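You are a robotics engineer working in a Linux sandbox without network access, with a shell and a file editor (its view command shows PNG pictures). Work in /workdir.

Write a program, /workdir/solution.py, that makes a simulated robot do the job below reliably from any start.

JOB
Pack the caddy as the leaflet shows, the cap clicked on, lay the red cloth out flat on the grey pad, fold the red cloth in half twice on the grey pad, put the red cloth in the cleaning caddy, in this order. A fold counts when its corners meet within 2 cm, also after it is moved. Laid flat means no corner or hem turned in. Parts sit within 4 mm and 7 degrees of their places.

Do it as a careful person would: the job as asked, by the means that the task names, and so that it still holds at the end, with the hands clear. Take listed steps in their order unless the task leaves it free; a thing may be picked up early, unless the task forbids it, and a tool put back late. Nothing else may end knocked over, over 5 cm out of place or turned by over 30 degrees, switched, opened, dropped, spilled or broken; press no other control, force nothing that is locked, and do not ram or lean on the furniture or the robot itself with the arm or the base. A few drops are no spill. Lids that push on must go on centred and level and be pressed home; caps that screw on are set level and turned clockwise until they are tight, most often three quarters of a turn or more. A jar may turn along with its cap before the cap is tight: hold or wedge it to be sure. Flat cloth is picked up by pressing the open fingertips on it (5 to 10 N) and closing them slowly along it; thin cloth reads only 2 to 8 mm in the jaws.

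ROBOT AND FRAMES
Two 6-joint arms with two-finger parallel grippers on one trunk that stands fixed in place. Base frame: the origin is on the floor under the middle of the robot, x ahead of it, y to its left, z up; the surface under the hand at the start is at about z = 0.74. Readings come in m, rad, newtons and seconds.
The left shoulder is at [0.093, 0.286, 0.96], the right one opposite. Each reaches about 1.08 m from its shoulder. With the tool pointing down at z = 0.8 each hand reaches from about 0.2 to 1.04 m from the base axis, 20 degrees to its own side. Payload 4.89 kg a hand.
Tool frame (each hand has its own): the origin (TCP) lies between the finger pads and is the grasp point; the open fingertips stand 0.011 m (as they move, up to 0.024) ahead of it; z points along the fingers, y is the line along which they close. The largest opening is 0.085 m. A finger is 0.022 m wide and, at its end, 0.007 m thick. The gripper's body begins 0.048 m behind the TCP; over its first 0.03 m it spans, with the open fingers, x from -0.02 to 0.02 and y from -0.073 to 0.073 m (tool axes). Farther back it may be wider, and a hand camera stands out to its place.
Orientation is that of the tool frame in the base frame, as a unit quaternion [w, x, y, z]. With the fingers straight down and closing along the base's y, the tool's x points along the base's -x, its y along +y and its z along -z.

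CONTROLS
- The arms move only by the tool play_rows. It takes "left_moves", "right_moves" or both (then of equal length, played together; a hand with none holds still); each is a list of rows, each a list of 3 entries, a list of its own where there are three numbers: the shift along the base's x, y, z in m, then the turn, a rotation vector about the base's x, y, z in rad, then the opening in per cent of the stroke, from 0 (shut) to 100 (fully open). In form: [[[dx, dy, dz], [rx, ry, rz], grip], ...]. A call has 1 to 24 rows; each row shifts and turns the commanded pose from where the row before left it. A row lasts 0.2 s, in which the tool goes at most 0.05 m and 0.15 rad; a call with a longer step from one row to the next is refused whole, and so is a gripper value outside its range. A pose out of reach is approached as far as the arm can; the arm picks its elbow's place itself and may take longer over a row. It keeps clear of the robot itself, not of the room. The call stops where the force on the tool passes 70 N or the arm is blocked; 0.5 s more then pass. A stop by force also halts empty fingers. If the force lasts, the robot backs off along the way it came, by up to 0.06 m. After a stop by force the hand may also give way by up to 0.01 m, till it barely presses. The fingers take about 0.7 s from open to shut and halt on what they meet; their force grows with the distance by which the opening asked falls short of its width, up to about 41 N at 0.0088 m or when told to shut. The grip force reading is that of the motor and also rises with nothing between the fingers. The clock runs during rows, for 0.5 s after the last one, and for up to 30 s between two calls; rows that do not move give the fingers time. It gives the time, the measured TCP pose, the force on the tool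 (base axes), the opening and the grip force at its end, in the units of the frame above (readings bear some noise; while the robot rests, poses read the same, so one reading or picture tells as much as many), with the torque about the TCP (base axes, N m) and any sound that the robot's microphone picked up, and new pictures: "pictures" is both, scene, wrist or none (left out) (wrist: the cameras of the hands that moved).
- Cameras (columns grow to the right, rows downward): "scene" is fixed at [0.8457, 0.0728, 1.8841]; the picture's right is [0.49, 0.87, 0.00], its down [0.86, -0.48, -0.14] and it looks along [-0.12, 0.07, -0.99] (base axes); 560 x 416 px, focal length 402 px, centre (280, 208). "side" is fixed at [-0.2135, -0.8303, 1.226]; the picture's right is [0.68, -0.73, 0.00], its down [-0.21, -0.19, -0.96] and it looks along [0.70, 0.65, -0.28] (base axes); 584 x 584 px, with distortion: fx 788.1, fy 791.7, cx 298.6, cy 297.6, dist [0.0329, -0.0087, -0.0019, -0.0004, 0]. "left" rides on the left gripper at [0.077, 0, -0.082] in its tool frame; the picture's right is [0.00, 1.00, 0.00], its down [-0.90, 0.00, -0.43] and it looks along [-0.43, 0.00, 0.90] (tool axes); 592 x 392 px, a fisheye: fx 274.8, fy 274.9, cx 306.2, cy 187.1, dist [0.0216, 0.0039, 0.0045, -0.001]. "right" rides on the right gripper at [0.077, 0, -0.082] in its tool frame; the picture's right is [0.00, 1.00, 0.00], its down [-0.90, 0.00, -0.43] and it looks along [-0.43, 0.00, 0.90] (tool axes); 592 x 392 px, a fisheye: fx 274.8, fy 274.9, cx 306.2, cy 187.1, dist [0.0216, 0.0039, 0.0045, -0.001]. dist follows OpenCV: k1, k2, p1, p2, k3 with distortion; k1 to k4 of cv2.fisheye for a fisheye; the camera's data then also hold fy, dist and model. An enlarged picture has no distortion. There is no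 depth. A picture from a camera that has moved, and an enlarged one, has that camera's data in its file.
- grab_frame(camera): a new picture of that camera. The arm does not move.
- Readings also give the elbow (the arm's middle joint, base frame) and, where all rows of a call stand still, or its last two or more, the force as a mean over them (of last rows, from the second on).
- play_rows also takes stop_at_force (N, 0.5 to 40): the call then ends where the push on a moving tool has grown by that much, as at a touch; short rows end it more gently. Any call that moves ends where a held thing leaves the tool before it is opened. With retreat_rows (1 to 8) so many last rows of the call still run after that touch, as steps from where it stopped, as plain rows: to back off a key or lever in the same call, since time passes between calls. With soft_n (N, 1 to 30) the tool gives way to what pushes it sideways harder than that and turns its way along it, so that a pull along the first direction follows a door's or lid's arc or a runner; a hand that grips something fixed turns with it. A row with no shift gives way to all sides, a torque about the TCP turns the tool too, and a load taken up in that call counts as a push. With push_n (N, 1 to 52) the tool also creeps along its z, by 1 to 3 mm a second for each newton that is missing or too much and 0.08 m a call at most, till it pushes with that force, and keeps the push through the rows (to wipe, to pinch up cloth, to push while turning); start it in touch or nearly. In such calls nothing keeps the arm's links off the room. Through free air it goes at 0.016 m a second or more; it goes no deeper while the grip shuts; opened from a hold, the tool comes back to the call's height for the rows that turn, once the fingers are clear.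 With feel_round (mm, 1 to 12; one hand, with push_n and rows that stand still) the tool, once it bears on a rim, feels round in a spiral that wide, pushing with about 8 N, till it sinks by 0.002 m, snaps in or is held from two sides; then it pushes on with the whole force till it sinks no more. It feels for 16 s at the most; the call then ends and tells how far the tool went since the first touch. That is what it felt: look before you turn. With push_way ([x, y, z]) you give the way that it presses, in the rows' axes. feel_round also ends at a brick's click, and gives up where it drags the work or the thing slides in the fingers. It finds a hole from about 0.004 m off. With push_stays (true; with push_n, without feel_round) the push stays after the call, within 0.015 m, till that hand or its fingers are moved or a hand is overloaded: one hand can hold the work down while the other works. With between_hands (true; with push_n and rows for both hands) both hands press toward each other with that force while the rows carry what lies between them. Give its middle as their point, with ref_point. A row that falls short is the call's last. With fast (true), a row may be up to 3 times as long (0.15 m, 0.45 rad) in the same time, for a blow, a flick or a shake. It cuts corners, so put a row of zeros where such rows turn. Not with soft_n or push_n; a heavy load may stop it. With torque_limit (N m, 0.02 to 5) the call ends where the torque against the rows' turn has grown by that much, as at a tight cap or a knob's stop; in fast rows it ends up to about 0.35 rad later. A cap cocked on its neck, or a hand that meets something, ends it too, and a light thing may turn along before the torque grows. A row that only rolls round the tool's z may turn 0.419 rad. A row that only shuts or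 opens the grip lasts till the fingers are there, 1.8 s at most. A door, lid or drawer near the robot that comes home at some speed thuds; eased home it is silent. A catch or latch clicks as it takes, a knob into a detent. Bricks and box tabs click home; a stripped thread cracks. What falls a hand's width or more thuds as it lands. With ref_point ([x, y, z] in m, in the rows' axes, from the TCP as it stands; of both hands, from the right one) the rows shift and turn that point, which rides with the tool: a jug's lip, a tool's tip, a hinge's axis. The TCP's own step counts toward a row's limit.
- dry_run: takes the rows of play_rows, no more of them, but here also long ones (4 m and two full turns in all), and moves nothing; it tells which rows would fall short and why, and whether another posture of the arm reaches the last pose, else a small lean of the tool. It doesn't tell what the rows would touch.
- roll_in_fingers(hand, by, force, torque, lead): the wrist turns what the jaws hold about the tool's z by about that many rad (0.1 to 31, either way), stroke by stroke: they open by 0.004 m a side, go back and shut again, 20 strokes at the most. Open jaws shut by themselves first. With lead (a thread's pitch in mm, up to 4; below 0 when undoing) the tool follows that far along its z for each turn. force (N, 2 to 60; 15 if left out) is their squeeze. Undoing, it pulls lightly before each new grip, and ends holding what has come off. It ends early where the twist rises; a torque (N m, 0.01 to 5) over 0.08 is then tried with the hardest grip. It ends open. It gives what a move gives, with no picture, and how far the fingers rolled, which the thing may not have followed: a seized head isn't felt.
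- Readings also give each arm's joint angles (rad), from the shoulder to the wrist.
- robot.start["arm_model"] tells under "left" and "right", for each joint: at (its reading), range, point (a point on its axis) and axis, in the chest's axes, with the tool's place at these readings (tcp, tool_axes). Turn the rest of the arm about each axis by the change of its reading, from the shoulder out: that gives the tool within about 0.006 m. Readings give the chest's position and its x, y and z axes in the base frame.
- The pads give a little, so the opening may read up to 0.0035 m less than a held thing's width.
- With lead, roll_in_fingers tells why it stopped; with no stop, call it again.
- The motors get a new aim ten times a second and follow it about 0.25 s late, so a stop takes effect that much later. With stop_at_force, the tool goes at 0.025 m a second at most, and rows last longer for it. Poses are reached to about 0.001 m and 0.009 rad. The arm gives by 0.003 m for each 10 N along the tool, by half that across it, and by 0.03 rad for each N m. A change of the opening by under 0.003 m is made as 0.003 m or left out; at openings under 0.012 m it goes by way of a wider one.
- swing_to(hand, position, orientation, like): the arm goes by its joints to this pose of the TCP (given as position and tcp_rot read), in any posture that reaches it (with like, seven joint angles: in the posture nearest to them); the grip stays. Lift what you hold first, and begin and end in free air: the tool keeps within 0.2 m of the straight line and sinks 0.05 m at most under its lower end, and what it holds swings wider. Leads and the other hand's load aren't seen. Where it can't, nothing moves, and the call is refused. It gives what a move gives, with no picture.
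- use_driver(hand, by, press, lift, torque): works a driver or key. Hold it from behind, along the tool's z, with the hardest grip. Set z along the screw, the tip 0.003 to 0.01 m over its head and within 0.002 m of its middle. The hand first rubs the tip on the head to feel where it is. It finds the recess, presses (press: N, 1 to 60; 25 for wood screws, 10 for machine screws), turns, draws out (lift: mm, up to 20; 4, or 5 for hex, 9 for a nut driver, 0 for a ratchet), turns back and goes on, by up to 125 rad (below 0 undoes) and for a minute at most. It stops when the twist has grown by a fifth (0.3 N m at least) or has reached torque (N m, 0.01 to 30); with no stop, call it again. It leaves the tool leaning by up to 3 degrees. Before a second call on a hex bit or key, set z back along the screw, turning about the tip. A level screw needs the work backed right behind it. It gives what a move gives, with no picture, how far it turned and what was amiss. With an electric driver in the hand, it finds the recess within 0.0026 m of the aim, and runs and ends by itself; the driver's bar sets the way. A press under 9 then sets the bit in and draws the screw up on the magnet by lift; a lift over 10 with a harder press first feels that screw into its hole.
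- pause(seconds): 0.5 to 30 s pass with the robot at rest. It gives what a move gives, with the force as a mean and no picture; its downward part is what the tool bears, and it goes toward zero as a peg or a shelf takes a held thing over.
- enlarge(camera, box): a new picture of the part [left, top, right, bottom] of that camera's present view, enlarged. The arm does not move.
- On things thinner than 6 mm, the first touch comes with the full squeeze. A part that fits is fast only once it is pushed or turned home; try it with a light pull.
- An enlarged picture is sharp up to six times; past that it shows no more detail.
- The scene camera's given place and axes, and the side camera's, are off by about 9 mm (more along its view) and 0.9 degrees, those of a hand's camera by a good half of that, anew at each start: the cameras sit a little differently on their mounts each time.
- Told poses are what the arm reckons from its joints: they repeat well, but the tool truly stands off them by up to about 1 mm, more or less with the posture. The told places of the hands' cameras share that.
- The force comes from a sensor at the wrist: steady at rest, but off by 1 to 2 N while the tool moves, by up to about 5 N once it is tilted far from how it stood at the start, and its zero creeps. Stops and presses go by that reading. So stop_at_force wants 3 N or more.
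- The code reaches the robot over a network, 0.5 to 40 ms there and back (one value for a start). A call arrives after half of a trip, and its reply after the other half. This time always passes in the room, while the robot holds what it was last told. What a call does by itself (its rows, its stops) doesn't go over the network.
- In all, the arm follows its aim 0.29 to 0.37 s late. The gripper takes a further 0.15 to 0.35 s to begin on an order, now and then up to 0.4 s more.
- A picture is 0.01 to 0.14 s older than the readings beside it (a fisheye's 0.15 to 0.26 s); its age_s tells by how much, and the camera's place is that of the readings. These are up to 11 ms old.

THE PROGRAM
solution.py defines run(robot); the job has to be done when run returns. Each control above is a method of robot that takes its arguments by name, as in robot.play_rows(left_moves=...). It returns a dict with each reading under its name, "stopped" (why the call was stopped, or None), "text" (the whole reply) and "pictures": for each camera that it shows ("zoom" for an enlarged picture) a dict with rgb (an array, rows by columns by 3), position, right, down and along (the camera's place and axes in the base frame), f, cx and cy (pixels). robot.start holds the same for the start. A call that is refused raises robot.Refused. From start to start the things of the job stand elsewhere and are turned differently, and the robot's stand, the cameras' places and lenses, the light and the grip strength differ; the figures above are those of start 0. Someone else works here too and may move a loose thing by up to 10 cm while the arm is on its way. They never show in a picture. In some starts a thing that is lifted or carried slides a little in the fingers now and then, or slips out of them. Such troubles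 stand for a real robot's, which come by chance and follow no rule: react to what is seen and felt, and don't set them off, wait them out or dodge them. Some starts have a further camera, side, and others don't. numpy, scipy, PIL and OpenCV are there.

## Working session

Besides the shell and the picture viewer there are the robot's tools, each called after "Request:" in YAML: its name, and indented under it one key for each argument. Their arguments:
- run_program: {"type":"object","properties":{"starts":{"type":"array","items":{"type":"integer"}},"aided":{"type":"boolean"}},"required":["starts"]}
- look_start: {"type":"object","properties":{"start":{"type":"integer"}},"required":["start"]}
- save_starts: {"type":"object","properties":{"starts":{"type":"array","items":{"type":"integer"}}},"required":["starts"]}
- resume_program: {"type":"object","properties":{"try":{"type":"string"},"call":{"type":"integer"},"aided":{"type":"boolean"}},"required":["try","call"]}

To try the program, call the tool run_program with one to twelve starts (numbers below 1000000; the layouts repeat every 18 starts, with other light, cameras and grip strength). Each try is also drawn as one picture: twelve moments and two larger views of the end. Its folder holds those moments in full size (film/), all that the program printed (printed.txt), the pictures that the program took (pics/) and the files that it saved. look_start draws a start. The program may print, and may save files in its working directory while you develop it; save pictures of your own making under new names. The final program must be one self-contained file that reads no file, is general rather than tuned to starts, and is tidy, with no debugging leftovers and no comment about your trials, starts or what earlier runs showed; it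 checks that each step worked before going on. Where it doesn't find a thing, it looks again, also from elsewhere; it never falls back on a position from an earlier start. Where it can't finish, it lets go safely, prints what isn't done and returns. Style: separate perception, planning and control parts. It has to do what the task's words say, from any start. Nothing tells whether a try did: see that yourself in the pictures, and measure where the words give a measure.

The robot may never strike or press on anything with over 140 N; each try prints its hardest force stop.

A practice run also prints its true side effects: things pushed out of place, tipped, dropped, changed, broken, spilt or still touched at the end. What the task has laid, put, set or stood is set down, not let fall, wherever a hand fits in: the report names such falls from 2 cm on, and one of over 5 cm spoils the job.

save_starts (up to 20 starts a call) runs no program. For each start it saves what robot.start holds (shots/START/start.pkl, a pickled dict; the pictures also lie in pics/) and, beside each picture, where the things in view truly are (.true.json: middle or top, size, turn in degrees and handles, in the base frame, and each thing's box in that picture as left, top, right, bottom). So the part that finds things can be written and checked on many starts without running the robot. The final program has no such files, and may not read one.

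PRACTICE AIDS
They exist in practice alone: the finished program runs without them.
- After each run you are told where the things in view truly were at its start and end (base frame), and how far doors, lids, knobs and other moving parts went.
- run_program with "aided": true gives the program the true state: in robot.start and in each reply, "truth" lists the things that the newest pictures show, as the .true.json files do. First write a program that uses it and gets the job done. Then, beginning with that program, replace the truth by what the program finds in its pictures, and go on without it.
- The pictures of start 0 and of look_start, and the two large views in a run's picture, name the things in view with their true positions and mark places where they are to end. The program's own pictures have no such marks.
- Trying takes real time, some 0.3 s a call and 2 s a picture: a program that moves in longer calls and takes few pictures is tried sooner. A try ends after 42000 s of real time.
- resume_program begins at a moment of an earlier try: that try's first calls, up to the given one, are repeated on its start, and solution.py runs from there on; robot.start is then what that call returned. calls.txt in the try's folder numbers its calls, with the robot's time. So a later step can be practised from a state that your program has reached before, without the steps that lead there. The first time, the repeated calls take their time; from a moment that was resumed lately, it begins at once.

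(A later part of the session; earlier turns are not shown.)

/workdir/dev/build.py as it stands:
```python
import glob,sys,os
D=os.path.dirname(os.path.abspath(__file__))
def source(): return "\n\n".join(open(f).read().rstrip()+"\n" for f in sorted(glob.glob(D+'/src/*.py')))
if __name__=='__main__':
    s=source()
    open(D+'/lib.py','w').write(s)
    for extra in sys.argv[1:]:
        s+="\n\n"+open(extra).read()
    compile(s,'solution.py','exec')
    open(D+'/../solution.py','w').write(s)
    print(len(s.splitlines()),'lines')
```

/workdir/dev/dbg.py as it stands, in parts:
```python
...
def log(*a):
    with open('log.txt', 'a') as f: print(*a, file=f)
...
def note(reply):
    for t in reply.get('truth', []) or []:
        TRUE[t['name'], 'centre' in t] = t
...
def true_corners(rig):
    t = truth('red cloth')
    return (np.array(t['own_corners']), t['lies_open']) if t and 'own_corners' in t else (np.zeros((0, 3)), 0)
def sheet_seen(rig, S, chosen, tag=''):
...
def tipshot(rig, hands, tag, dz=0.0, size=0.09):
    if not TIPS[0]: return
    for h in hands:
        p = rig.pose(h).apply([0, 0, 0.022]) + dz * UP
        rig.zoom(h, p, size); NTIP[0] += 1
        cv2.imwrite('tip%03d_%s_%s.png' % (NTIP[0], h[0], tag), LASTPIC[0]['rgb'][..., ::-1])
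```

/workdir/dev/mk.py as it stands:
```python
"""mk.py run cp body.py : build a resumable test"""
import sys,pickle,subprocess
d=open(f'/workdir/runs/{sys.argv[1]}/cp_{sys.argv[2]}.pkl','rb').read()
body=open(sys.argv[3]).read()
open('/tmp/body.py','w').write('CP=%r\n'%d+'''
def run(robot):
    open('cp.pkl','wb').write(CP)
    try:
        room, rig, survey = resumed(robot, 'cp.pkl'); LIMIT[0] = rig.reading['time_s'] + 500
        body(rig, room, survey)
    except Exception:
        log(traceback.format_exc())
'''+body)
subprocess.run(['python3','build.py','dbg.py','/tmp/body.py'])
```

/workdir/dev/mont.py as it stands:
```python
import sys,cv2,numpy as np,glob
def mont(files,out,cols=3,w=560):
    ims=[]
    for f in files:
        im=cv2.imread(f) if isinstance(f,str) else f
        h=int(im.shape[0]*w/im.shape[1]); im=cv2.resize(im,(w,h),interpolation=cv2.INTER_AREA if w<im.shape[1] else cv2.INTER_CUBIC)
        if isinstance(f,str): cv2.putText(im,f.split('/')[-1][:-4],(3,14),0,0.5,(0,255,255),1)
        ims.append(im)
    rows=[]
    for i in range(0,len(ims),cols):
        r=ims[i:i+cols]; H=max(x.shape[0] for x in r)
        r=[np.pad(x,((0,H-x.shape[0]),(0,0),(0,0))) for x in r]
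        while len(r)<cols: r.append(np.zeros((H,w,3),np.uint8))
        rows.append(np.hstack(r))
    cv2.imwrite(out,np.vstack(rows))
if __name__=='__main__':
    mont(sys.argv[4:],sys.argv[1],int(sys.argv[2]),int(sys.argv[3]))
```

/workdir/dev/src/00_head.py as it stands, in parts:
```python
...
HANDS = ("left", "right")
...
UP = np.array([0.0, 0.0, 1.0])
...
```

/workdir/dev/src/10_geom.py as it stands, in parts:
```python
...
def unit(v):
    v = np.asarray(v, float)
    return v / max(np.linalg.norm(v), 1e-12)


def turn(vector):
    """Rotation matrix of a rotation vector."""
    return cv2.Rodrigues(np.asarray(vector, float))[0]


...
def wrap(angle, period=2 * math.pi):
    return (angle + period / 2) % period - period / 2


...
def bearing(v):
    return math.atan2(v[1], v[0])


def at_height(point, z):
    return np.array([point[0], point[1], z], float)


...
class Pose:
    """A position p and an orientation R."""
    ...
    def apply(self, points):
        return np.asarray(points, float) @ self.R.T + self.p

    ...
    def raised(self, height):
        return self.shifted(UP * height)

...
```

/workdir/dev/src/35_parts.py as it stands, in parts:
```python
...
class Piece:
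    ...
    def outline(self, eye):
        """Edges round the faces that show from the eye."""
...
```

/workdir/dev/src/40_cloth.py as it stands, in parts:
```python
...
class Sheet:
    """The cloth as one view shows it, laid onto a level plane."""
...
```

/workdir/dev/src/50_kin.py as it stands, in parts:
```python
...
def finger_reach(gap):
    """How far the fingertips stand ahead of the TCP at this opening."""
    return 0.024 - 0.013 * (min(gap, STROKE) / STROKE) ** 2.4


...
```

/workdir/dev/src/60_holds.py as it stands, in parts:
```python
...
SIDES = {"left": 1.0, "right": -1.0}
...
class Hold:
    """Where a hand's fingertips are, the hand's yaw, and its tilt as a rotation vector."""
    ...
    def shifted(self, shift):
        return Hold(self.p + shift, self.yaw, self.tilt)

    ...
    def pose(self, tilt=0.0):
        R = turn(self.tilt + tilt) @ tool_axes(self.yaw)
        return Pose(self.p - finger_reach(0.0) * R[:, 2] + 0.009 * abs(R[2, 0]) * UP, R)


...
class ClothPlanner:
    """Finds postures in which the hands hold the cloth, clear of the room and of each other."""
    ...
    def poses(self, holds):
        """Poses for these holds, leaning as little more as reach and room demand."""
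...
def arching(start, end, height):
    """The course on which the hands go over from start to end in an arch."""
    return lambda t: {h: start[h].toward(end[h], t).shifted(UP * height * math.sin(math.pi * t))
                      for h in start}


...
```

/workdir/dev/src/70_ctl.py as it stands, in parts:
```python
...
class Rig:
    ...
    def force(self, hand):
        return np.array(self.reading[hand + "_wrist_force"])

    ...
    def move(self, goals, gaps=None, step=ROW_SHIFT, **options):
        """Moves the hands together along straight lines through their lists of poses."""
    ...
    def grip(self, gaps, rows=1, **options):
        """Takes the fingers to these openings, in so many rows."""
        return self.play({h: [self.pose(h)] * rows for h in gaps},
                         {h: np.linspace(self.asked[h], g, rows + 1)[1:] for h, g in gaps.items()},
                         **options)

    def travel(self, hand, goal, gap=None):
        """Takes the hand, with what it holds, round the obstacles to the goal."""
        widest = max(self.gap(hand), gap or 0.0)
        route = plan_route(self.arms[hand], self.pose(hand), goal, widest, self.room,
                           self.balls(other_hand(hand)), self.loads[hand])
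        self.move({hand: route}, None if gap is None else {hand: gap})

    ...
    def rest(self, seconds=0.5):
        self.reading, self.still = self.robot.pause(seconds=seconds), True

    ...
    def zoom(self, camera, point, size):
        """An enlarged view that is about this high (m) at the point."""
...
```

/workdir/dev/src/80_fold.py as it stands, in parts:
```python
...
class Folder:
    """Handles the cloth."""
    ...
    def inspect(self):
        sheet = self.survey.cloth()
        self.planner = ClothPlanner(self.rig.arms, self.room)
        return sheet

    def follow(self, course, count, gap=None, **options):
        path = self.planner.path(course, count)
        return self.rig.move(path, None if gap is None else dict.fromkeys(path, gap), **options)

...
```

Request:
resume_program:
  try: "014_start13"
  call: 272
  aided: true

```text
start 13: the program ran to its end; ended at 545 s after 55 calls; force stops 0; side effects: cd cloth is still touched; picture: runs/016_start13/film.png
truly, at the start (base frame, m): mister bottle middle [0.846, 0.19, 0.803], turned -123.0 degrees; felt eraser middle [0.95, 0.264, 0.782], turned 72.0 degrees; dusting brush middle [0.652, 0.276, 0.748], turned 16.0 degrees; mister cap middle [0.962, 0.385, 0.756], turned 24.0 degrees; red cloth middle [0.777, 0.235, 0.761], its own corners [[0.769, 0.342, 0.743], [0.82, 0.262, 0.749], [0.714, 0.131, 0.745], [0.745, 0.286, 0.745]], 23% lying open; grey pad top [0.78, -0.035, 0.744], turned -90.0 degrees; cleaning caddy top [0.739, -0.345, 0.746], turned -90.0 degrees; cleaning caddy middle [0.77, -0.345, 0.761], turned -90.0 degrees
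truly, at the end (base frame, m): mister bottle middle [0.885, -0.28, 0.811], turned -61.0 degrees; felt eraser middle [0.884, -0.352, 0.79], turned -90.0 degrees; dusting brush middle [0.883, -0.421, 0.816], turned 90.0 degrees; mister cap middle [0.885, -0.28, 0.864], turned 45.0 degrees; red cloth middle [0.804, -0.05, 0.749], its own corners [[0.905, 0.067, 0.779], [0.687, 0.066, 0.76], [0.683, -0.202, 0.756], [0.91, -0.155, 0.769]], 87% lying open; grey pad top [0.78, -0.035, 0.744], turned -90.0 degrees; cleaning caddy top [0.747, -0.347, 0.746], turned -90.0 degrees; cleaning caddy middle [0.779, -0.348, 0.761], turned -90.0 degrees; caddy leaflet middle [1.093, -0.136, 0.873], turned -93.0 degrees
```

```bash
cd /workdir; cat > dev/see.sh <<'E'
#!/bin/bash
# see.sh run [cols width tipcols tipwidth]
cd /workdir; grep -v '^    t\|^overview\|^    [a-z]' runs/$1/log.txt | cut -c1-${W:-260}
ls runs/$1/sheet*.png >/dev/null 2>&1 && python3 dev/mont.py v/a.png ${2:-5} ${3:-380} runs/$1/sheet*.png
ls runs/$1/tip*.png >/dev/null 2>&1 && python3 dev/mont.py v/b.png ${4:-10} ${5:-190} runs/$1/tip*.png
true
E
chmod +x dev/see.sh; dev/see.sh 016_start13
```

```text
SHEET 1  area 0.554 true 0.54 [[0.781, 0.204, 0.741], [0.786, 0.101, 0.749], [0.868, -0.115, 0.745], [0.739, -0.05, 0.745]] chosen [([0.78, 0.202, 0.746], 0.21), ([0.724, -0.047, 0.746], 0.02)] real 952
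  PINCHED l gap 1.7 gf 30 corner0 in tool [ 0. 13. -1.] r gap 2.4 gf 31 corner3 in tool [-4.  7.  8.] lean [0.0, 0.0]
  HUNG span 0.232 l gap 1.7 gf 31 corner0 in tool [ 1. 10. -1.] r gap 2.4 gf 30 corner3 in tool [-8. -5. 14.] [array([-0.4, -1.2,  0.7]), array([-0.1,  1.8, -0.5])]
True
SHEET 3  area 0.840 true 0.83 [[0.906, 0.068, 0.778], [0.676, 0.077, 0.747], [0.689, -0.198, 0.766], [0.903, -0.15, 0.769]] chosen [([0.679, 0.076, 0.746], 0.83), ([0.685, -0.201, 0.746], 0.06)] real 1254
  PINCHED l gap 1.9 gf 31 corner1 in tool [ 0.  6. 10.] r gap 0.0 gf 25 corner2 in tool [ -1. -21.  11.] lean [0.0, 0.0]
Traceback (most recent call last):
  File "solution.py", line 2331, in run
  File "solution.py", line 2343, in body
  File "solution.py", line 2193, in spread_by
  File "solution.py", line 2146, in pinch
<run_path>.Trouble: the fingers did not catch the cloth
```

View /workdir/v/a.png

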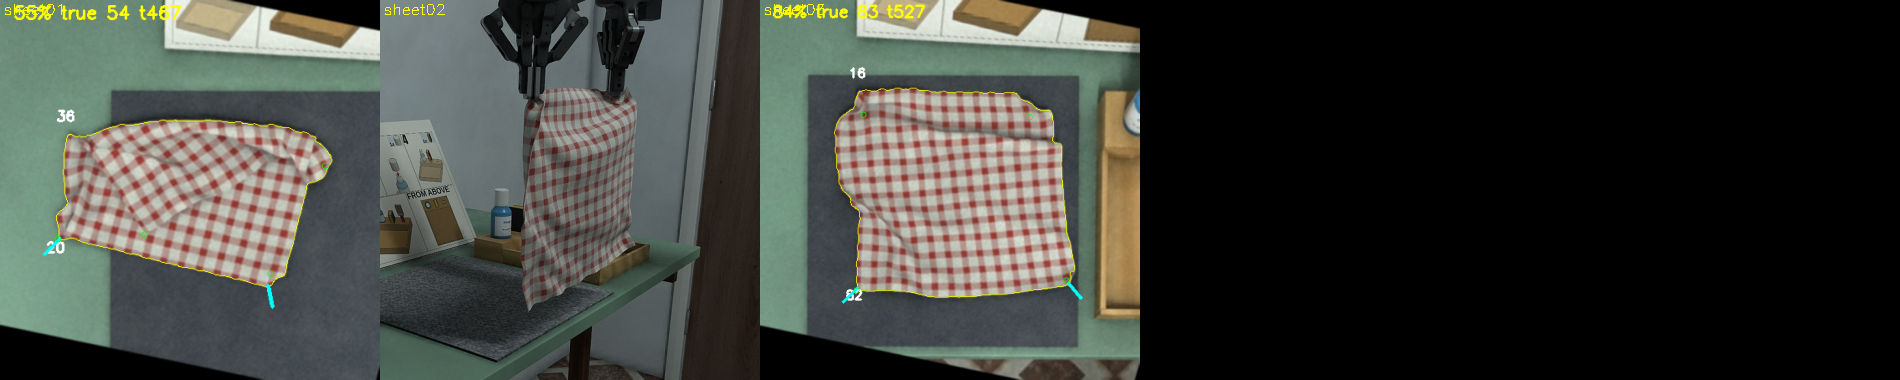

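View /workdir/v/b.png

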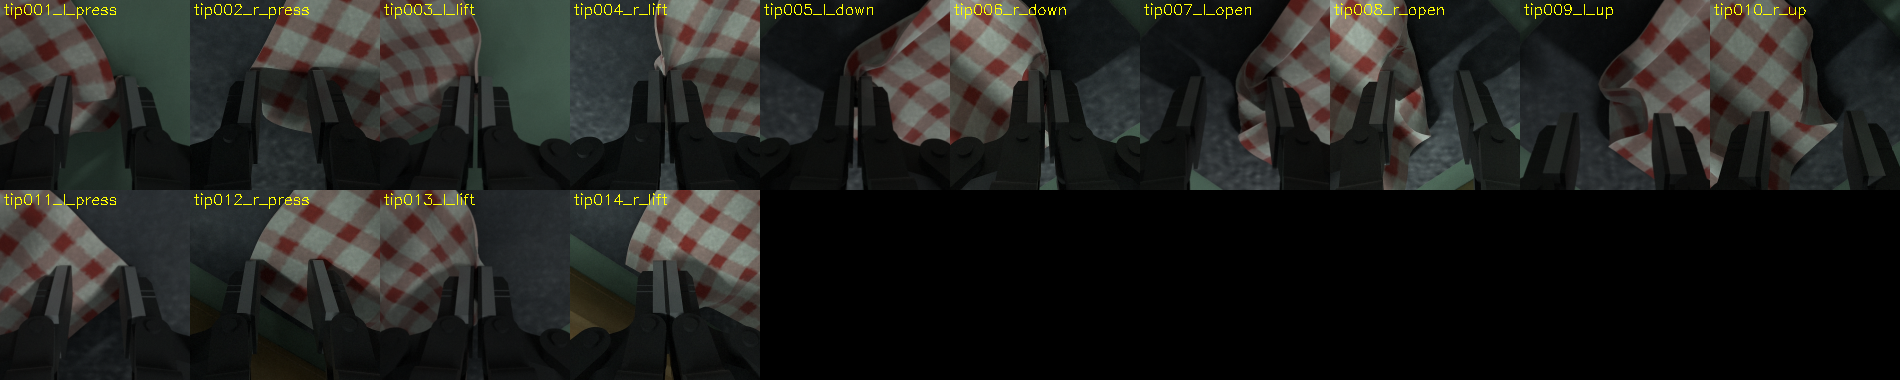

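```bash
cd /workdir/dev; sed -n '272,305p' ../runs/016_start13/calls.txt | tr '\n' ';'; grep '^    t5[01]' ../runs/016_start13/log.txt | cut -c1-200
cat > b2.py <<'E'
def hold_of(rig, h):
    q = rig.pose(h); z = q.R[:, 2]
    tilt = np.cross(-UP, z); tilt = unit(tilt) * math.asin(min(1, np.linalg.norm(tilt)))
    R0 = turn(-tilt) @ q.R
    return Hold(q.apply([0, 0, finger_reach(0)]) - 0.009 * abs(q.R[2, 0]) * UP, bearing(-R0[:, 0]), tilt)
def lifted(holds, dz): return {h: x.shifted(dz * UP) for h, x in holds.items()}
def square_of(sheet):
    (cx, cy), size, a = cv2.minAreaRect((sheet.outline[:, :2] * 1000).astype(np.float32))
    a = math.radians(a); k = round(a / (math.pi / 2)); size = np.array(size[::-1] if k % 2 else size) / 1000
    return Pose([cx / 1000, cy / 1000, 0.7444], turn(UP * (a - k * math.pi / 2))), size
def body(rig, room, survey):
    room.pad = Pose(at_height(room.pad.p, 0.7444), room.pad.R); pad = room.pad
    f = Folder(rig, room, survey); f.planner = ClothPlanner(rig.arms, room)
    holds = {h: hold_of(rig, h) for h in HANDS}
    outs = {h: pad.R @ unit([1.0, side, 0.0]) for h, side in SIDES.items()}
    rig.grip(dict.fromkeys(holds, 0.016))
    past = {h: x.shifted(0.05 * outs[h]) for h, x in holds.items()}
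    f.follow(arching(holds, past, 0.0), 6)
    f.follow(arching(past, lifted(past, 0.03), 0.0), 1)
    tipshot(rig, HANDS, 'swept', -0.03, 0.12)
    sheet = f.inspect(); sheet_seen(rig, sheet, (), 'swept')
    for sx in (1, -1):
        sq, size = square_of(sheet); log(sq.p, size)
        ways = {h: sq.R @ unit([sx * s, s, 0]) for h, s in SIDES.items()}
        def at(r): return {h: Hold(sq.p + r * w + 0.004 * UP, wrap(bearing(w) + math.pi / 2, math.pi)) for h, w in ways.items()}
        for h, q in f.planner.poses(lifted(at(0.1), 0.03)).items(): rig.travel(h, q, 0.0)
        f.follow(arching(lifted(at(0.1), 0.03), lifted(at(0.1), -0.001), 0), 3)
        rig.grip(dict.fromkeys(HANDS, 0.0), rows=3, push_n=3.0)
        dz = {h: hold_of(rig, h).p[2] - 0.7484 for h in HANDS}; log('dz', dz)
        a, b = ({h: x.shifted(dz[h] * UP) for h, x in at(r).items()} for r in (0.1, 0.215))
        f.follow(arching(a, b, 0), 12, push_n=3.0)
        f.follow(arching(b, lifted(b, 0.03), 0.0), 1)
        tipshot(rig, HANDS, 'ironed', -0.03, 0.12)
        sheet = f.inspect(); sheet_seen(rig, sheet, (), 'ironed')
E
python3 mk.py 013_start13 brush b2.py
```

```text
272 467.1 s enlarge;273 467.1 s grab_frame;274 467.1 s grab_frame;275 467.2 s grab_frame;276 467.3 s grab_frame;277 467.9 s enlarge;278 468.0 s enlarge;279 472.0 s play_rows;280 475.9 s play_rows;281 478.6 s play_rows;282 480.1 s play_rows;283 481.1 s pause;284 481.1 s enlarge;285 481.2 s enlarge;286 492.5 s play_rows;287 494.4 s play_rows;288 495.5 s pause;289 495.5 s grab_frame;290 495.5 s enlarge;291 495.6 s enlarge;292 500.5 s play_rows;293 501.6 s pause;294 504.2 s play_rows;295 504.2 s grab_frame;296 504.3 s enlarge;297 509.0 s play_rows;298 510.0 s pause;299 510.1 s enlarge;300 510.1 s enlarge;301 511.7 s play_rows;302 512.7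 s pause;303 512.7 s enlarge;304 512.8 s enlarge;305 513.9 s play_rows;    t500.5 21  l [0.5932 0.0647 1.0987] gap 1.7 gf 31 F [0.1 0.5 0.9] r [ 0.5933 -0.1318  1.098 ] gap 2.4 gf 31 F [ 0.5 -0.2 -0.6]  
    t504.2 46 {'stop_at_force': 3.0} l [0.5939 0.099  1.0984] gap 1.7 gf 31 F [-0.4 -1.2  0.7] r [ 0.5924 -0.1351  1.0986] gap 2.4 gf 30 F [-0.1  1.8 -0.5] STOP stopped in row 10 (left hand): the forc
    t509.0 20  l [0.9072 0.0807 0.7731] gap 1.7 gf 31 F [-1.6 -0.7  2.3] r [ 0.9066 -0.151   0.7722] gap 2.4 gf 31 F [-0.6  1.   1.6]  
    t511.7 1  l [0.907  0.0811 0.7724] gap 29.5 gf 0 F [-0.9  0.8  0.9] r [ 0.9064 -0.1515  0.7725] gap 30.5 gf 0 F [-0.4 -0.7 -0.3]  
    t513.9 2  l [0.9083 0.0814 0.8023] gap 29.5 gf 0 F [-0.6  0.2  1.3] r [ 0.9076 -0.1507  0.802 ] gap 30.5 gf 0 F [ 0.3 -0.7 -0.6]  
2367 lines
```

Request:
resume_program:
  try: "016_start13"
  call: 297
  aided: true

```text
start 13: the program ran to its end; ended at 565 s after 34 calls; force stops 0; side effects: cd cloth is still touched; picture: runs/017_start13/film.png
truly, at the start (base frame, m): mister bottle middle [0.846, 0.19, 0.803], turned -123.0 degrees; felt eraser middle [0.95, 0.264, 0.782], turned 72.0 degrees; dusting brush middle [0.652, 0.276, 0.748], turned 16.0 degrees; mister cap middle [0.962, 0.385, 0.756], turned 24.0 degrees; red cloth middle [0.777, 0.235, 0.761], its own corners [[0.769, 0.342, 0.743], [0.82, 0.262, 0.749], [0.714, 0.131, 0.745], [0.745, 0.286, 0.745]], 23% lying open; grey pad top [0.78, -0.035, 0.744], turned -90.0 degrees; cleaning caddy top [0.739, -0.345, 0.746], turned -90.0 degrees; cleaning caddy middle [0.77, -0.345, 0.761], turned -90.0 degrees
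truly, at the end (base frame, m): mister bottle middle [0.885, -0.28, 0.811], turned -61.0 degrees; felt eraser middle [0.884, -0.352, 0.79], turned -90.0 degrees; dusting brush middle [0.883, -0.421, 0.816], turned 90.0 degrees; mister cap middle [0.885, -0.28, 0.864], turned 45.0 degrees; red cloth middle [0.75, -0.112, 0.748], its own corners [[0.891, 0.039, 0.745], [0.625, 0.018, 0.747], [0.653, -0.234, 0.746], [0.854, -0.209, 0.765]], 80% lying open; grey pad top [0.78, -0.035, 0.744], turned -90.0 degrees; cleaning caddy top [0.747, -0.347, 0.746], turned -90.0 degrees; cleaning caddy middle [0.779, -0.348, 0.761], turned -90.0 degrees; caddy leaflet middle [1.093, -0.136, 0.873], turned -93.0 degrees
```

```bash
cd /workdir; dev/see.sh 017_start13 3 560 6 300; grep push_n runs/017_start13/log.txt | cut -c1-200
```

```text
SHEET 1 swept area 0.928 true 0.93 [[0.945, 0.096, 0.745], [0.675, 0.077, 0.747], [0.684, -0.197, 0.766], [0.923, -0.162, 0.764]] chosen [] real 270
[ 0.8139 -0.053   0.7444] [0.2927 0.3023]
dz {'left': np.float64(-0.002206444773288907), 'right': np.float64(-0.0028333688377660815)}
SHEET 2 ironed area 0.802 true 0.8 [[0.891, 0.039, 0.745], [0.625, 0.018, 0.747], [0.653, -0.234, 0.746], [0.854, -0.209, 0.764]] chosen [] real 348
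[ 0.7504 -0.1013  0.7444] [0.2867 0.2807]
dz {'left': np.float64(-0.0019068428112499758), 'right': np.float64(-0.00280688093345538)}
Traceback (most recent call last):
  File "solution.py", line 2331, in run
  File "solution.py", line 2364, in body
  File "solution.py", line 2131, in follow
  File "solution.py", line 1507, in path
  File "solution.py", line 1503, in poses
<run_path>.Trouble: the hands have no room to carry the cloth

    t539.8 3 {'push_n': 3.0} l [0.8812 0.0215 0.7702] gap 0.0 gf 25 F [-0.7  0.5  1.4] r [ 0.7471 -0.1257  0.7696] gap 0.0 gf 23 F [ 0.7 -1.8  3.8]  
    t542.9 12 {'push_n': 3.0} l [0.9556 0.1067 0.7695] gap 0.0 gf 25 F [-1.2  0.1 -0.4] r [ 0.6685 -0.2115  0.7694] gap 0.0 gf 23 F [ 0.6 -0.2  1.7]  
    t565.0 3 {'push_n': 3.0} l [ 0.6796 -0.0308  0.7705] gap 0.0 gf 25 F [-0.5  0.8  1.8] r [ 0.8214 -0.1724  0.7696] gap 0.0 gf 22 F [-1.  -1.   3.4]  
    f.follow(arching(a, b, 0), 12, push_n=3.0)
```

View /workdir/v/a.png

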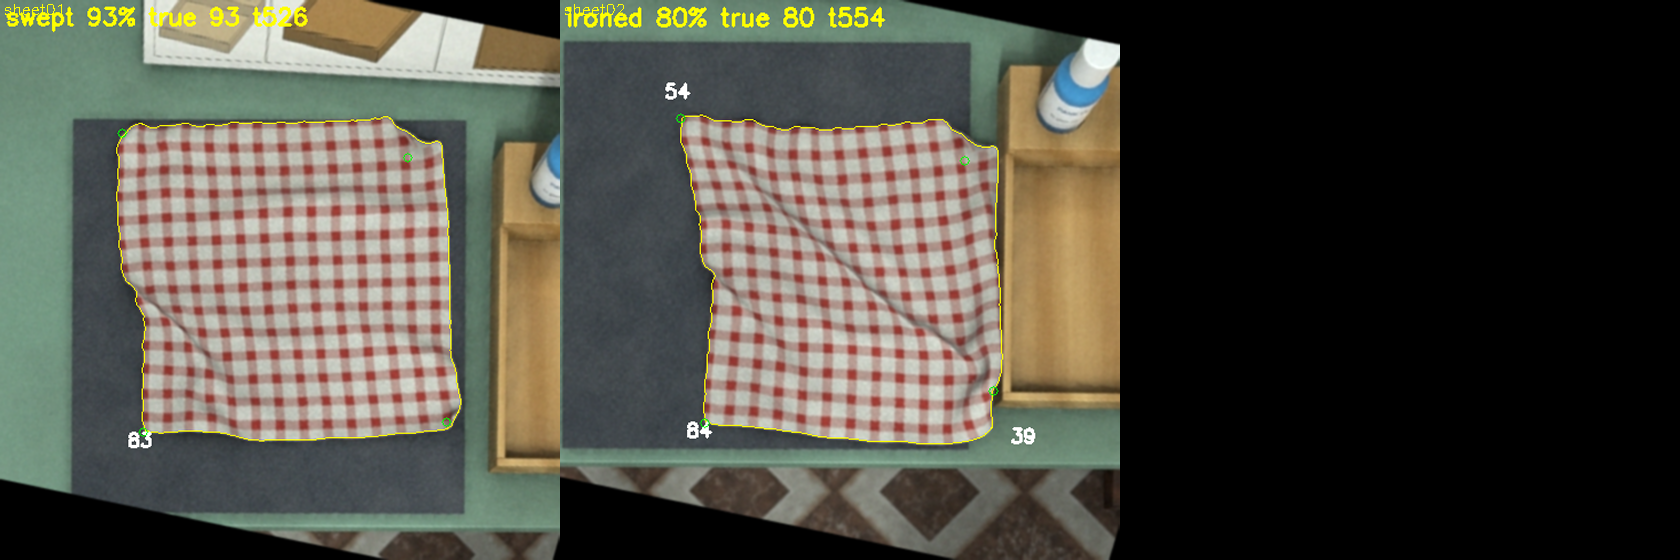

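View /workdir/v/b.png

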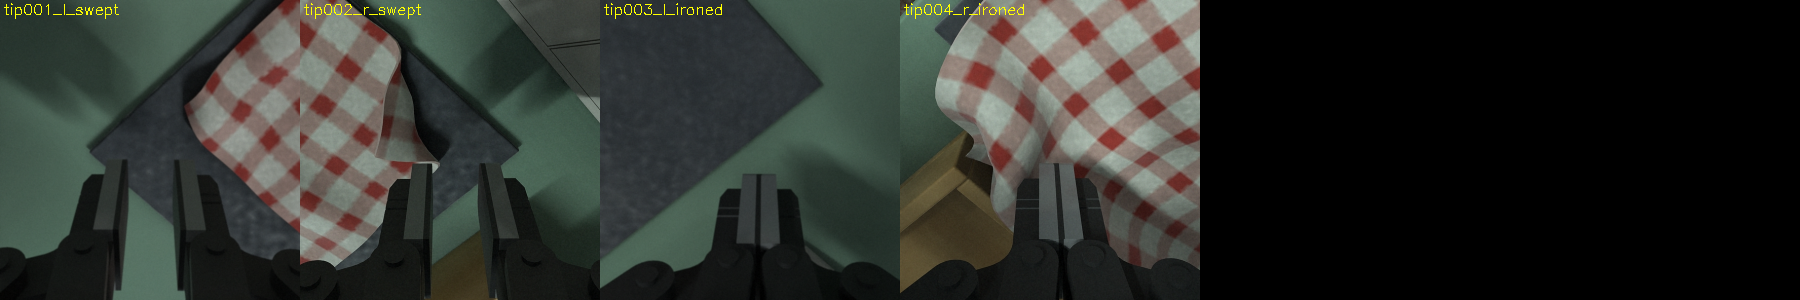

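```bash
cd /workdir/dev; sed -n '1,/^def body/p' b2.py | sed '$d' >> dbg.py; cat >> dbg.py <<'E'
def corners_now(rig, tag):
    rig.rest(); note(rig.robot.grab_frame(camera='scene')); tc, o = true_corners(rig)
    log('  CORNERS', tag, 't%.0f' % rig.reading['time_s'], o, (tc * 1000).round().astype(int).tolist()); return tc
E
cat > b2.py <<'E'
def body(rig, room, survey):
    room.pad = Pose(at_height(room.pad.p, 0.7444), room.pad.R); pad = room.pad
    f = Folder(rig, room, survey); f.planner = ClothPlanner(rig.arms, room)
    holds = {h: hold_of(rig, h) for h in HANDS}
    outs = {h: pad.R @ unit([1.0, side, 0.0]) for h, side in SIDES.items()}
    def go(a, b, n=3, **k): f.follow(arching(a, b, 0.0), n, **k); return b
    def out(hs, d, dz=0.0): return {h: x.shifted(d * outs[h] + dz * UP) for h, x in hs.items()}
    rig.grip(dict.fromkeys(holds, 0.012))
    a = go(holds, out(holds, -0.022, 0.008), 3)
    tipshot(rig, HANDS, 'back', -0.01, 0.12)
    a = go(a, out(holds, -0.028, -0.001), 2)
    a = go(a, out(holds, 0.045, -0.001), 8)
    a = go(a, lifted(a, 0.03), 1)
    tipshot(rig, HANDS, 'swept', -0.03, 0.12)
    tc = corners_now(rig, 'swept')
    rig.rest(10); tc = corners_now(rig, 'waited')
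    w = unit([-1, -1, 0]); tip = at_height(tc[2], 0.7444) + 0.012 * w
    def at(d, z): return {'right': Hold(tip + d * w + z * UP, wrap(bearing(w) + math.pi / 2, math.pi))}
    rig.travel('right', f.planner.poses(at(-0.06, 0.04))['right'], 0.0)
    tipshot(rig, ['right'], 'before', -0.03, 0.15)
    a = go(at(-0.06, 0.04), at(-0.06, 0.003)); a = go(a, at(0.01, 0.003), 7); a = go(a, at(0.01, 0.04), 1)
    tipshot(rig, ['right'], 'sw3', -0.03, 0.15); corners_now(rig, 'sweep3')
    a = go(a, at(-0.06, 0.04), 2); a = go(a, at(-0.06, 0.003)); a = go(a, at(-0.018, 0.003), 5)
    rig.grip({'right': 0.0}, rows=6, push_n=8.0); a = go(a, at(-0.018, 0.04), 2)
    tipshot(rig, ['right'], 'pat', -0.03, 0.15); corners_now(rig, 'pat')
    hold = Hold(tip - 0.22 * w + 0.004 * UP, -0.5)
    rig.travel('left', f.planner.poses({'left': hold.shifted(0.03 * UP)})['left'], 0.0)
    rig.move(f.planner.poses({'left': hold})); rig.grip({'left': 0.0}, rows=4, push_n=9.0, push_stays=True)
    a = go(a, at(-0.07, 0.04), 2); a = go(a, at(-0.07, 0.002)); rig.grip({'right': 0.0}, rows=2, push_n=3.0)
    a = go(a, at(0.005, 0.002), 10, push_n=3.0); a = go(a, at(0.005, 0.04), 2)
    rig.move({'left': rig.pose('left').raised(0.04)})
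    tipshot(rig, ['right'], 'ironed', -0.03, 0.15); corners_now(rig, 'ironed')
    sheet = f.inspect(); sheet_seen(rig, sheet, (), 'ironed')
E
python3 mk.py 013_start13 brush b2.py
```

```text
2379 lines
```

Request:
resume_program:
  try: "016_start13"
  call: 297
  aided: true

```text
start 13: the program ran to its end; ended at 537 s after 23 calls; force stops 0; side effects: cd cloth is still touched; picture: runs/018_start13/film.png
truly, at the start (base frame, m): mister bottle middle [0.846, 0.19, 0.803], turned -123.0 degrees; felt eraser middle [0.95, 0.264, 0.782], turned 72.0 degrees; dusting brush middle [0.652, 0.276, 0.748], turned 16.0 degrees; mister cap middle [0.962, 0.385, 0.756], turned 24.0 degrees; red cloth middle [0.777, 0.235, 0.761], its own corners [[0.769, 0.342, 0.743], [0.82, 0.262, 0.749], [0.714, 0.131, 0.745], [0.745, 0.286, 0.745]], 23% lying open; grey pad top [0.78, -0.035, 0.744], turned -90.0 degrees; cleaning caddy top [0.739, -0.345, 0.746], turned -90.0 degrees; cleaning caddy middle [0.77, -0.345, 0.761], turned -90.0 degrees
truly, at the end (base frame, m): mister bottle middle [0.885, -0.28, 0.811], turned -61.0 degrees; felt eraser middle [0.884, -0.352, 0.79], turned -90.0 degrees; dusting brush middle [0.883, -0.421, 0.816], turned 90.0 degrees; mister cap middle [0.885, -0.28, 0.864], turned 45.0 degrees; red cloth middle [0.834, -0.084, 0.746], its own corners [[0.97, 0.056, 0.746], [0.691, 0.052, 0.747], [0.704, -0.223, 0.766], [0.93, -0.175, 0.746]], 93% lying open; grey pad top [0.78, -0.035, 0.744], turned -90.0 degrees; cleaning caddy top [0.747, -0.347, 0.746], turned -90.0 degrees; cleaning caddy middle [0.779, -0.348, 0.761], turned -90.0 degrees; caddy leaflet middle [1.093, -0.136, 0.873], turned -93.0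 degrees
```

```bash
cd /workdir; dev/see.sh 018_start13 3 560 6 300; python3 dev/mont.py v/a.png 5 370 runs/018_start13/tip*.png runs/018_start13/sheet*.png; grep push_n runs/018_start13/log.txt | cut -c1-200
```

```text
  CORNERS swept t520 0.93 [[970, 56, 746], [691, 52, 747], [703, -223, 765], [930, -175, 746]]
  CORNERS waited t531 0.93 [[970, 56, 746], [691, 52, 747], [703, -223, 765], [930, -175, 746]]
Traceback (most recent call last):
  File "solution.py", line 2344, in run
  File "solution.py", line 2367, in body
  File "solution.py", line 2352, in go
  File "solution.py", line 2131, in follow
  File "solution.py", line 1507, in path
  File "solution.py", line 1503, in poses
<run_path>.Trouble: the hands have no room to carry the cloth
[ WARN:0@0.077] global loadsave.cpp:275 findDecoder imread_('runs/018_start13/sheet*.png'): can't open/read file: check file path/integrity
Traceback (most recent call last):
  File "/workdir/dev/mont.py", line 17, in <module>
    mont(sys.argv[4:],sys.argv[1],int(sys.argv[2]),int(sys.argv[3]))
    ~~~~^^^^^^^^^^^^^^^^^^^^^^^^^^^^^^^^^^^^^^^^^^^^^^^^^^^^^^^^^^^^
  File "/workdir/dev/mont.py", line 6, in mont
    h=int(im.shape[0]*w/im.shape[1]); im=cv2.resize(im,(w,h),interpolation=cv2.INTER_AREA if w<im.shape[1] else cv2.INTER_CUBIC)
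          ^^^^^^^^
AttributeError: 'NoneType' object has no attribute 'shape'
```

View /workdir/v/a.png

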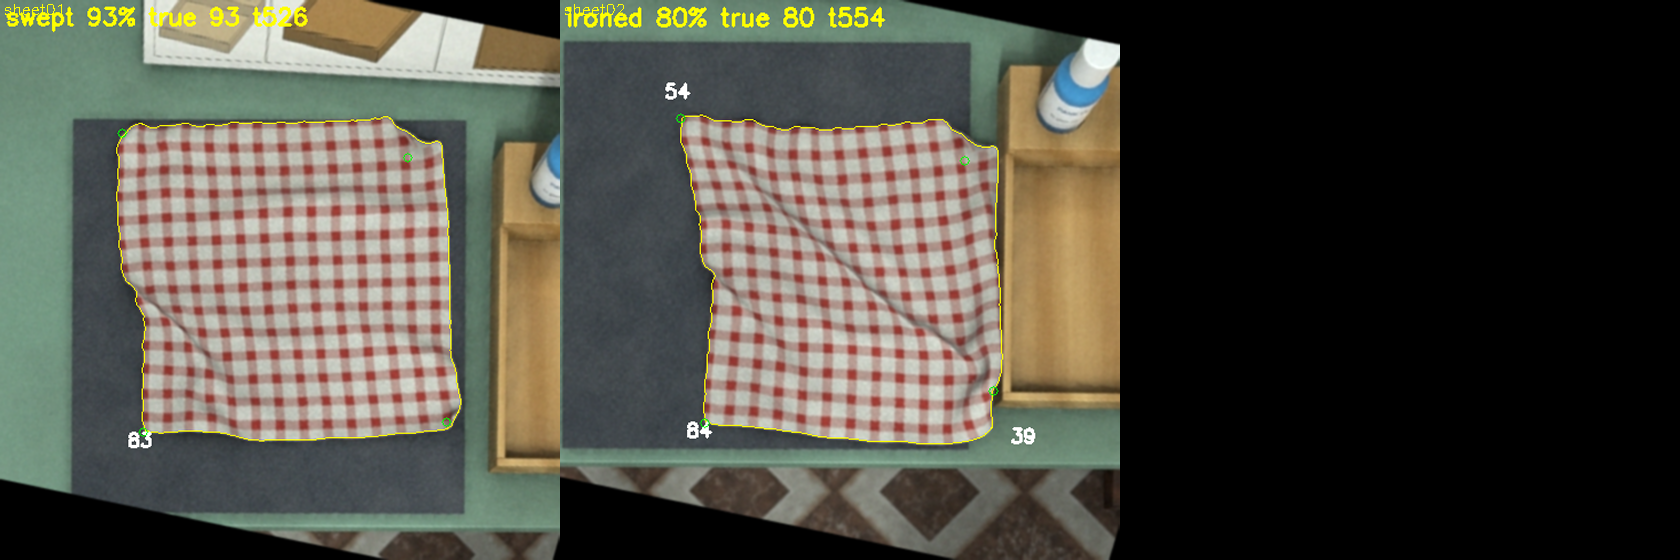

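```bash
cd /workdir; cat > dev/see.sh <<'E'
#!/bin/bash
# see.sh run [cols width]
cd /workdir; rm -f v/a.png; grep -v '^    t\|^overview\|^    [a-z~]\|^     ' runs/$1/log.txt | cut -c1-${W:-260}
python3 dev/mont.py v/a.png ${2:-5} ${3:-370} $(ls -tr runs/$1/tip*.png runs/$1/sheet*.png 2>/dev/null | sort)
E
dev/see.sh 018_start13 4 400 >/dev/null
```

```text
(no output)
```

View /workdir/v/a.png

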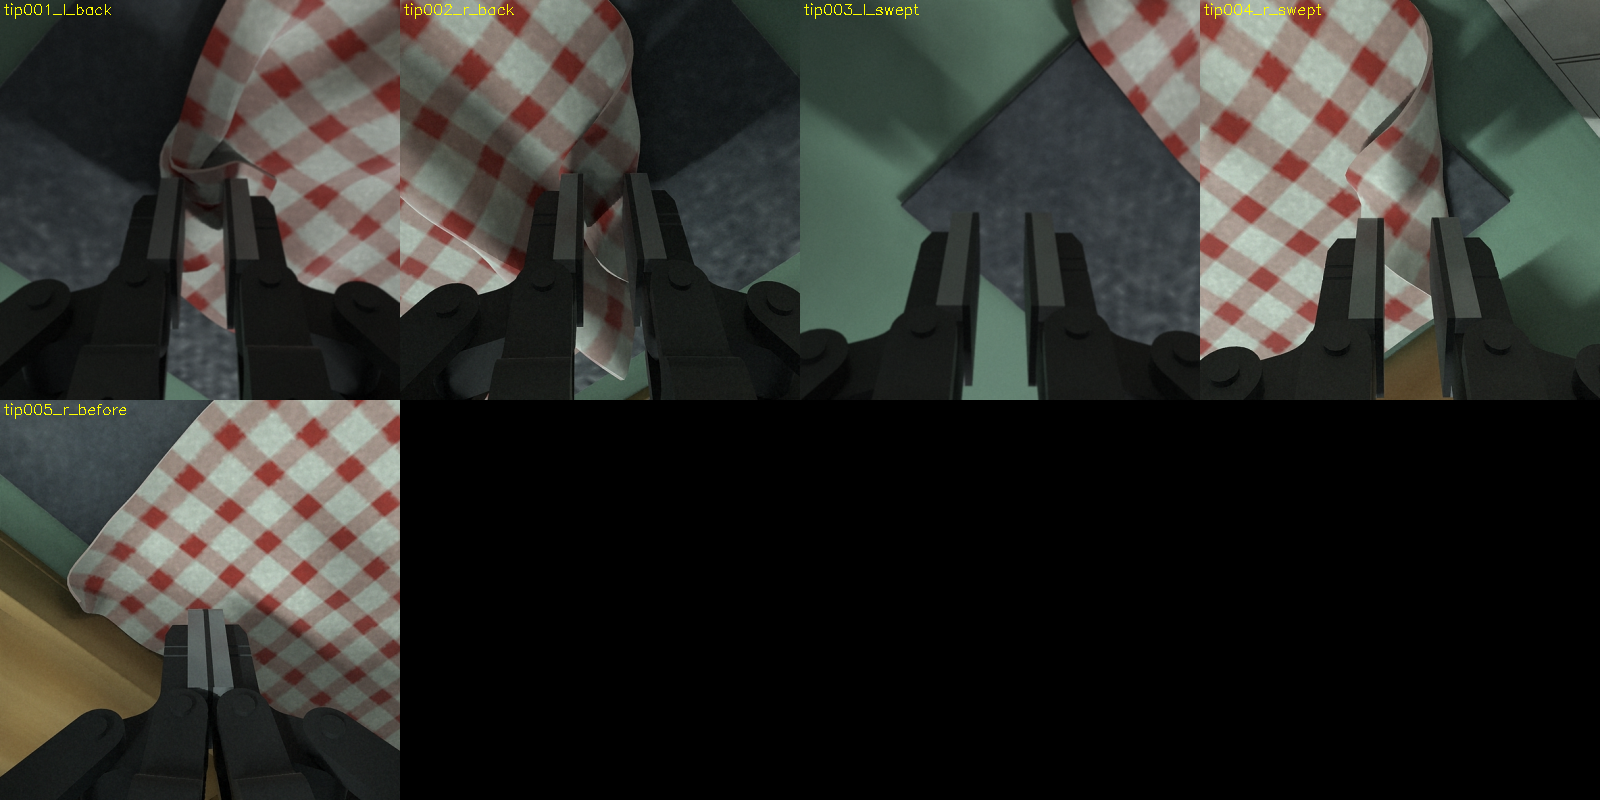

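```bash
cd /workdir; grep '^    t4[789]\|^    t5[34]' runs/016_start13/log.txt | cut -c1-190; python3 dev/mont.py v/a.png 4 450 runs/016_start13/tip01[1-4]*.png
```

```text
    t472.0 14  l [0.795  0.1891 0.8201] gap 24.0 gf 0 F [-0.4  0.7  1.2]  
    t475.9 16  r [ 0.7432 -0.0435  0.8197] gap 23.5 gf 0 F [-0.4 -0.9 -0.2]  
    t478.6 10 {'stop_at_force': 5.0} l [0.7941 0.189  0.7744] gap 24.0 gf 0 F [-0.8  0.4  1.2] r [ 0.7433 -0.0435  0.7748] gap 23.5 gf 0 F [-0.1 -1.4 -0.6]  
    t480.1 4 {'push_n': 7.0} l [0.794  0.1889 0.7691] gap 24.0 gf 0 F [0.  1.  0.9] r [ 0.7436 -0.0435  0.7698] gap 24.0 gf 1 F [-2.5 -1.7  8.1]  
    t492.5 3  l [0.7937 0.189  0.769 ] gap 1.7 gf 31 F [-0.2  0.4  1.7] r [ 0.7434 -0.0431  0.7701] gap 6.5 gf 4 F [-1.6 -1.6  9.8]  
    t494.4 3  l [0.7943 0.1893 0.7954] gap 1.7 gf 31 F [-0.5  0.  -0.3] r [ 0.7423 -0.0434  0.791 ] gap 2.4 gf 30 F [ 0.2 -0.2 -0.9]  
    t531.0 13  r [ 0.7001 -0.1877  0.8192] gap 24.5 gf 0 F [ 0.  -1.  -0.2]  
    t534.9 15  l [0.6909 0.062  0.8208] gap 23.5 gf 0 F [-0.4  0.6  1. ]  
    t537.5 10 {'stop_at_force': 5.0} l [0.6918 0.062  0.7751] gap 23.5 gf 0 F [-0.2  0.9  0.9] r [ 0.6998 -0.1885  0.7747] gap 24.5 gf 0 F [ 0.3 -0.8  0.1]  
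    t539.0 4 {'push_n': 7.0} l [0.6919 0.0622 0.7697] gap 23.5 gf 0 F [-0.6  0.4  3.2] r [ 0.7001 -0.188   0.7695] gap 24.5 gf 0 F [-1.8 -1.5  9.1]  
    t542.8 3  l [0.6921 0.0621 0.7699] gap 1.9 gf 30 F [-0.4  0.3  2.8] r [ 0.7005 -0.1883  0.7696] gap 0.0 gf 25 F [-0.9 -0.7 10.2]  
    t544.1 3  l [0.692  0.0617 0.7943] gap 1.9 gf 31 F [-1.3  0.2  0.1] r [ 0.6988 -0.1884  0.7911] gap 0.0 gf 24 F [-0.7 -0.3 -0.8]  
```

View /workdir/v/a.png

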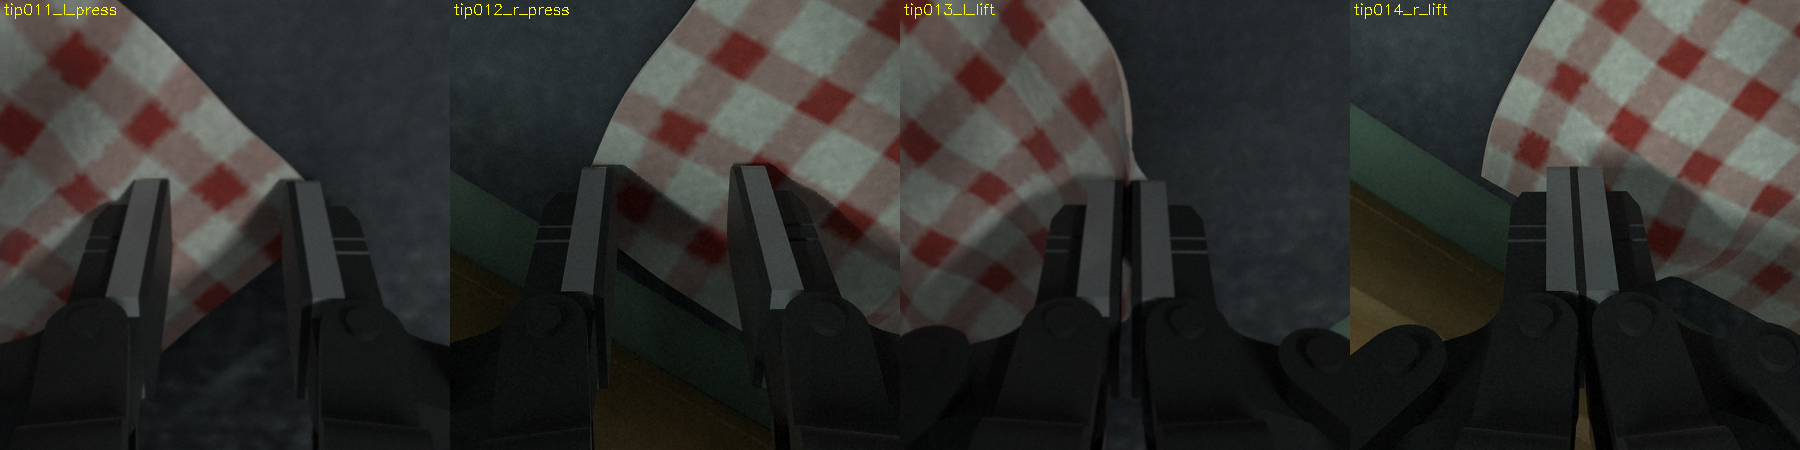

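```bash
cd /workdir/dev; cat > b2.py <<'E'
def extent(sheet, p, out, width=0.008):
    pts = sheet.plan.points[sheet.mask > 0] - p; a = pts @ out; s = np.abs(pts @ np.cross(UP, out))
    ok = (s < width) & (a < 0.04)
    return a[ok].max() if ok.any() else None
def body(rig, room, survey):
    room.pad = Pose(at_height(room.pad.p, 0.7444), room.pad.R); pad = room.pad
    f = Folder(rig, room, survey); f.planner = ClothPlanner(rig.arms, room)
    holds = {h: hold_of(rig, h) for h in HANDS}
    outs = {h: pad.R @ unit([1.0, side, 0.0]) for h, side in SIDES.items()}
    def go(a, b, n=3, **k): f.follow(arching(a, b, 0.0), n, **k); return b
    def out(hs, d, dz=0.0): return {h: x.shifted(d * outs[h] + dz * UP) for h, x in hs.items()}
    a = go(holds, out(holds, 0, 0.006), 1)
    rig.grip(dict.fromkeys(holds, 0.05))
    tipshot(rig, HANDS, 'open', -0.005, 0.12)
    a = go(a, out(holds, 0.0, -0.002), 1)
    a = go(a, out(holds, 0.06, -0.002), 8)
    a = go(a, lifted(a, 0.03), 1)
    tc = corners_now(rig, 'swept')
    sheet = f.inspect(); sheet_seen(rig, sheet, (), 'swept')
    sq, size = square_of(sheet); h = 'left'
    tests = [((-1, 0), 0.085, 0.014, 7), ((-1, 0), 0.02, 0.02, 7), ((-1, 0), -0.04, 0.02, 3), ((0, 1), 0.09, 0.014, 3), ((0, 1), 0.03, 0.028, 7), ((1, 0), 0.07, 0.02, 7), ((1, 0), 0.0, 0.028, 3),
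             ((0, 0), 0.0, 0.014, 7), ((0, 0), 0.05, 0.02, 3), ((0, 0), -0.05, 0.028, 7)]
    for n, s, gap, press in tests:
        o = sq.R @ np.array([n[0], n[1], 0.0]) if any(n) else sq.R[:, 0]
        p = sq.apply([0.148 * n[0] + s * abs(n[1]), 0.148 * n[1] + s * (1 - abs(n[1])), 0.0012])
        yaw = bearing(o) + math.pi / 2 if n[1] == 0 else 0.0
        yaw = -math.pi / 2 if n[1] == 0 else 0.0
        inset = gap / 2 + 0.005
        rig.travel(h, Hold(p - inset * o, yaw).pose().raised(0.05), gap)
        if any(n):
            S = Sheet(rig.zoom(h, p, 0.12), p, 0.1, room.outline); e = extent(S, p, o); p = p + e * o
        hold = Hold(p - inset * o, yaw)
        rig.move({h: hold.pose().raised(0.003)}); rig.grip({h: gap}, rows=4, push_n=press); F = rig.force(h)[2]; z = rig.pose(h).p[2]
        rig.grip({h: 0.0}); g0 = rig.gap(h)
        rig.move({h: hold.pose().raised(0.02)})
        log('TEST', n, s, 'gap', gap, 'press', press, 'F %.1f z %.4f' % (F, z), 'gap %.1f %.1f' % (1000 * g0, 1000 * rig.gap(h)))
        tipshot(rig, [h], 'lift', 0, 0.08)
        rig.move({h: hold.pose().raised(0.002)}); rig.grip({h: 0.0}, rows=3, push_n=5.0); rig.grip({h: gap + 0.004}); rig.move({h: hold.pose().raised(0.04)})
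        tipshot(rig, [h], 'after', -0.04, 0.1)
    sheet = f.inspect(); sheet_seen(rig, sheet, (), 'end')
E
python3 mk.py 013_start13 brush b2.py
```

```text
2386 lines
```

Request:
resume_program:
  try: "016_start13"
  call: 297
  aided: true

```text
start 13: the program ran to its end; ended at 514 s after 9 calls; force stops 0; side effects: cd cloth is still touched; picture: runs/019_start13/film.png
truly, at the start (base frame, m): mister bottle middle [0.846, 0.19, 0.803], turned -123.0 degrees; felt eraser middle [0.95, 0.264, 0.782], turned 72.0 degrees; dusting brush middle [0.652, 0.276, 0.748], turned 16.0 degrees; mister cap middle [0.962, 0.385, 0.756], turned 24.0 degrees; red cloth middle [0.777, 0.235, 0.761], its own corners [[0.769, 0.342, 0.743], [0.82, 0.262, 0.749], [0.714, 0.131, 0.745], [0.745, 0.286, 0.745]], 23% lying open; grey pad top [0.78, -0.035, 0.744], turned -90.0 degrees; cleaning caddy top [0.739, -0.345, 0.746], turned -90.0 degrees; cleaning caddy middle [0.77, -0.345, 0.761], turned -90.0 degrees
truly, at the end (base frame, m): mister bottle middle [0.885, -0.28, 0.811], turned -61.0 degrees; felt eraser middle [0.884, -0.352, 0.79], turned -90.0 degrees; dusting brush middle [0.883, -0.421, 0.816], turned 90.0 degrees; mister cap middle [0.885, -0.28, 0.864], turned 45.0 degrees; red cloth middle [0.809, -0.047, 0.748], its own corners [[0.887, 0.063, 0.749], [0.676, 0.077, 0.747], [0.689, -0.197, 0.766], [0.917, -0.156, 0.766]], 85% lying open; grey pad top [0.78, -0.035, 0.744], turned -90.0 degrees; cleaning caddy top [0.747, -0.347, 0.746], turned -90.0 degrees; caddy leaflet middle [1.093, -0.136, 0.873], turned -93.0 degrees; cleaning caddy middle [0.779, -0.348, 0.761], turned -90.0 degrees
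```

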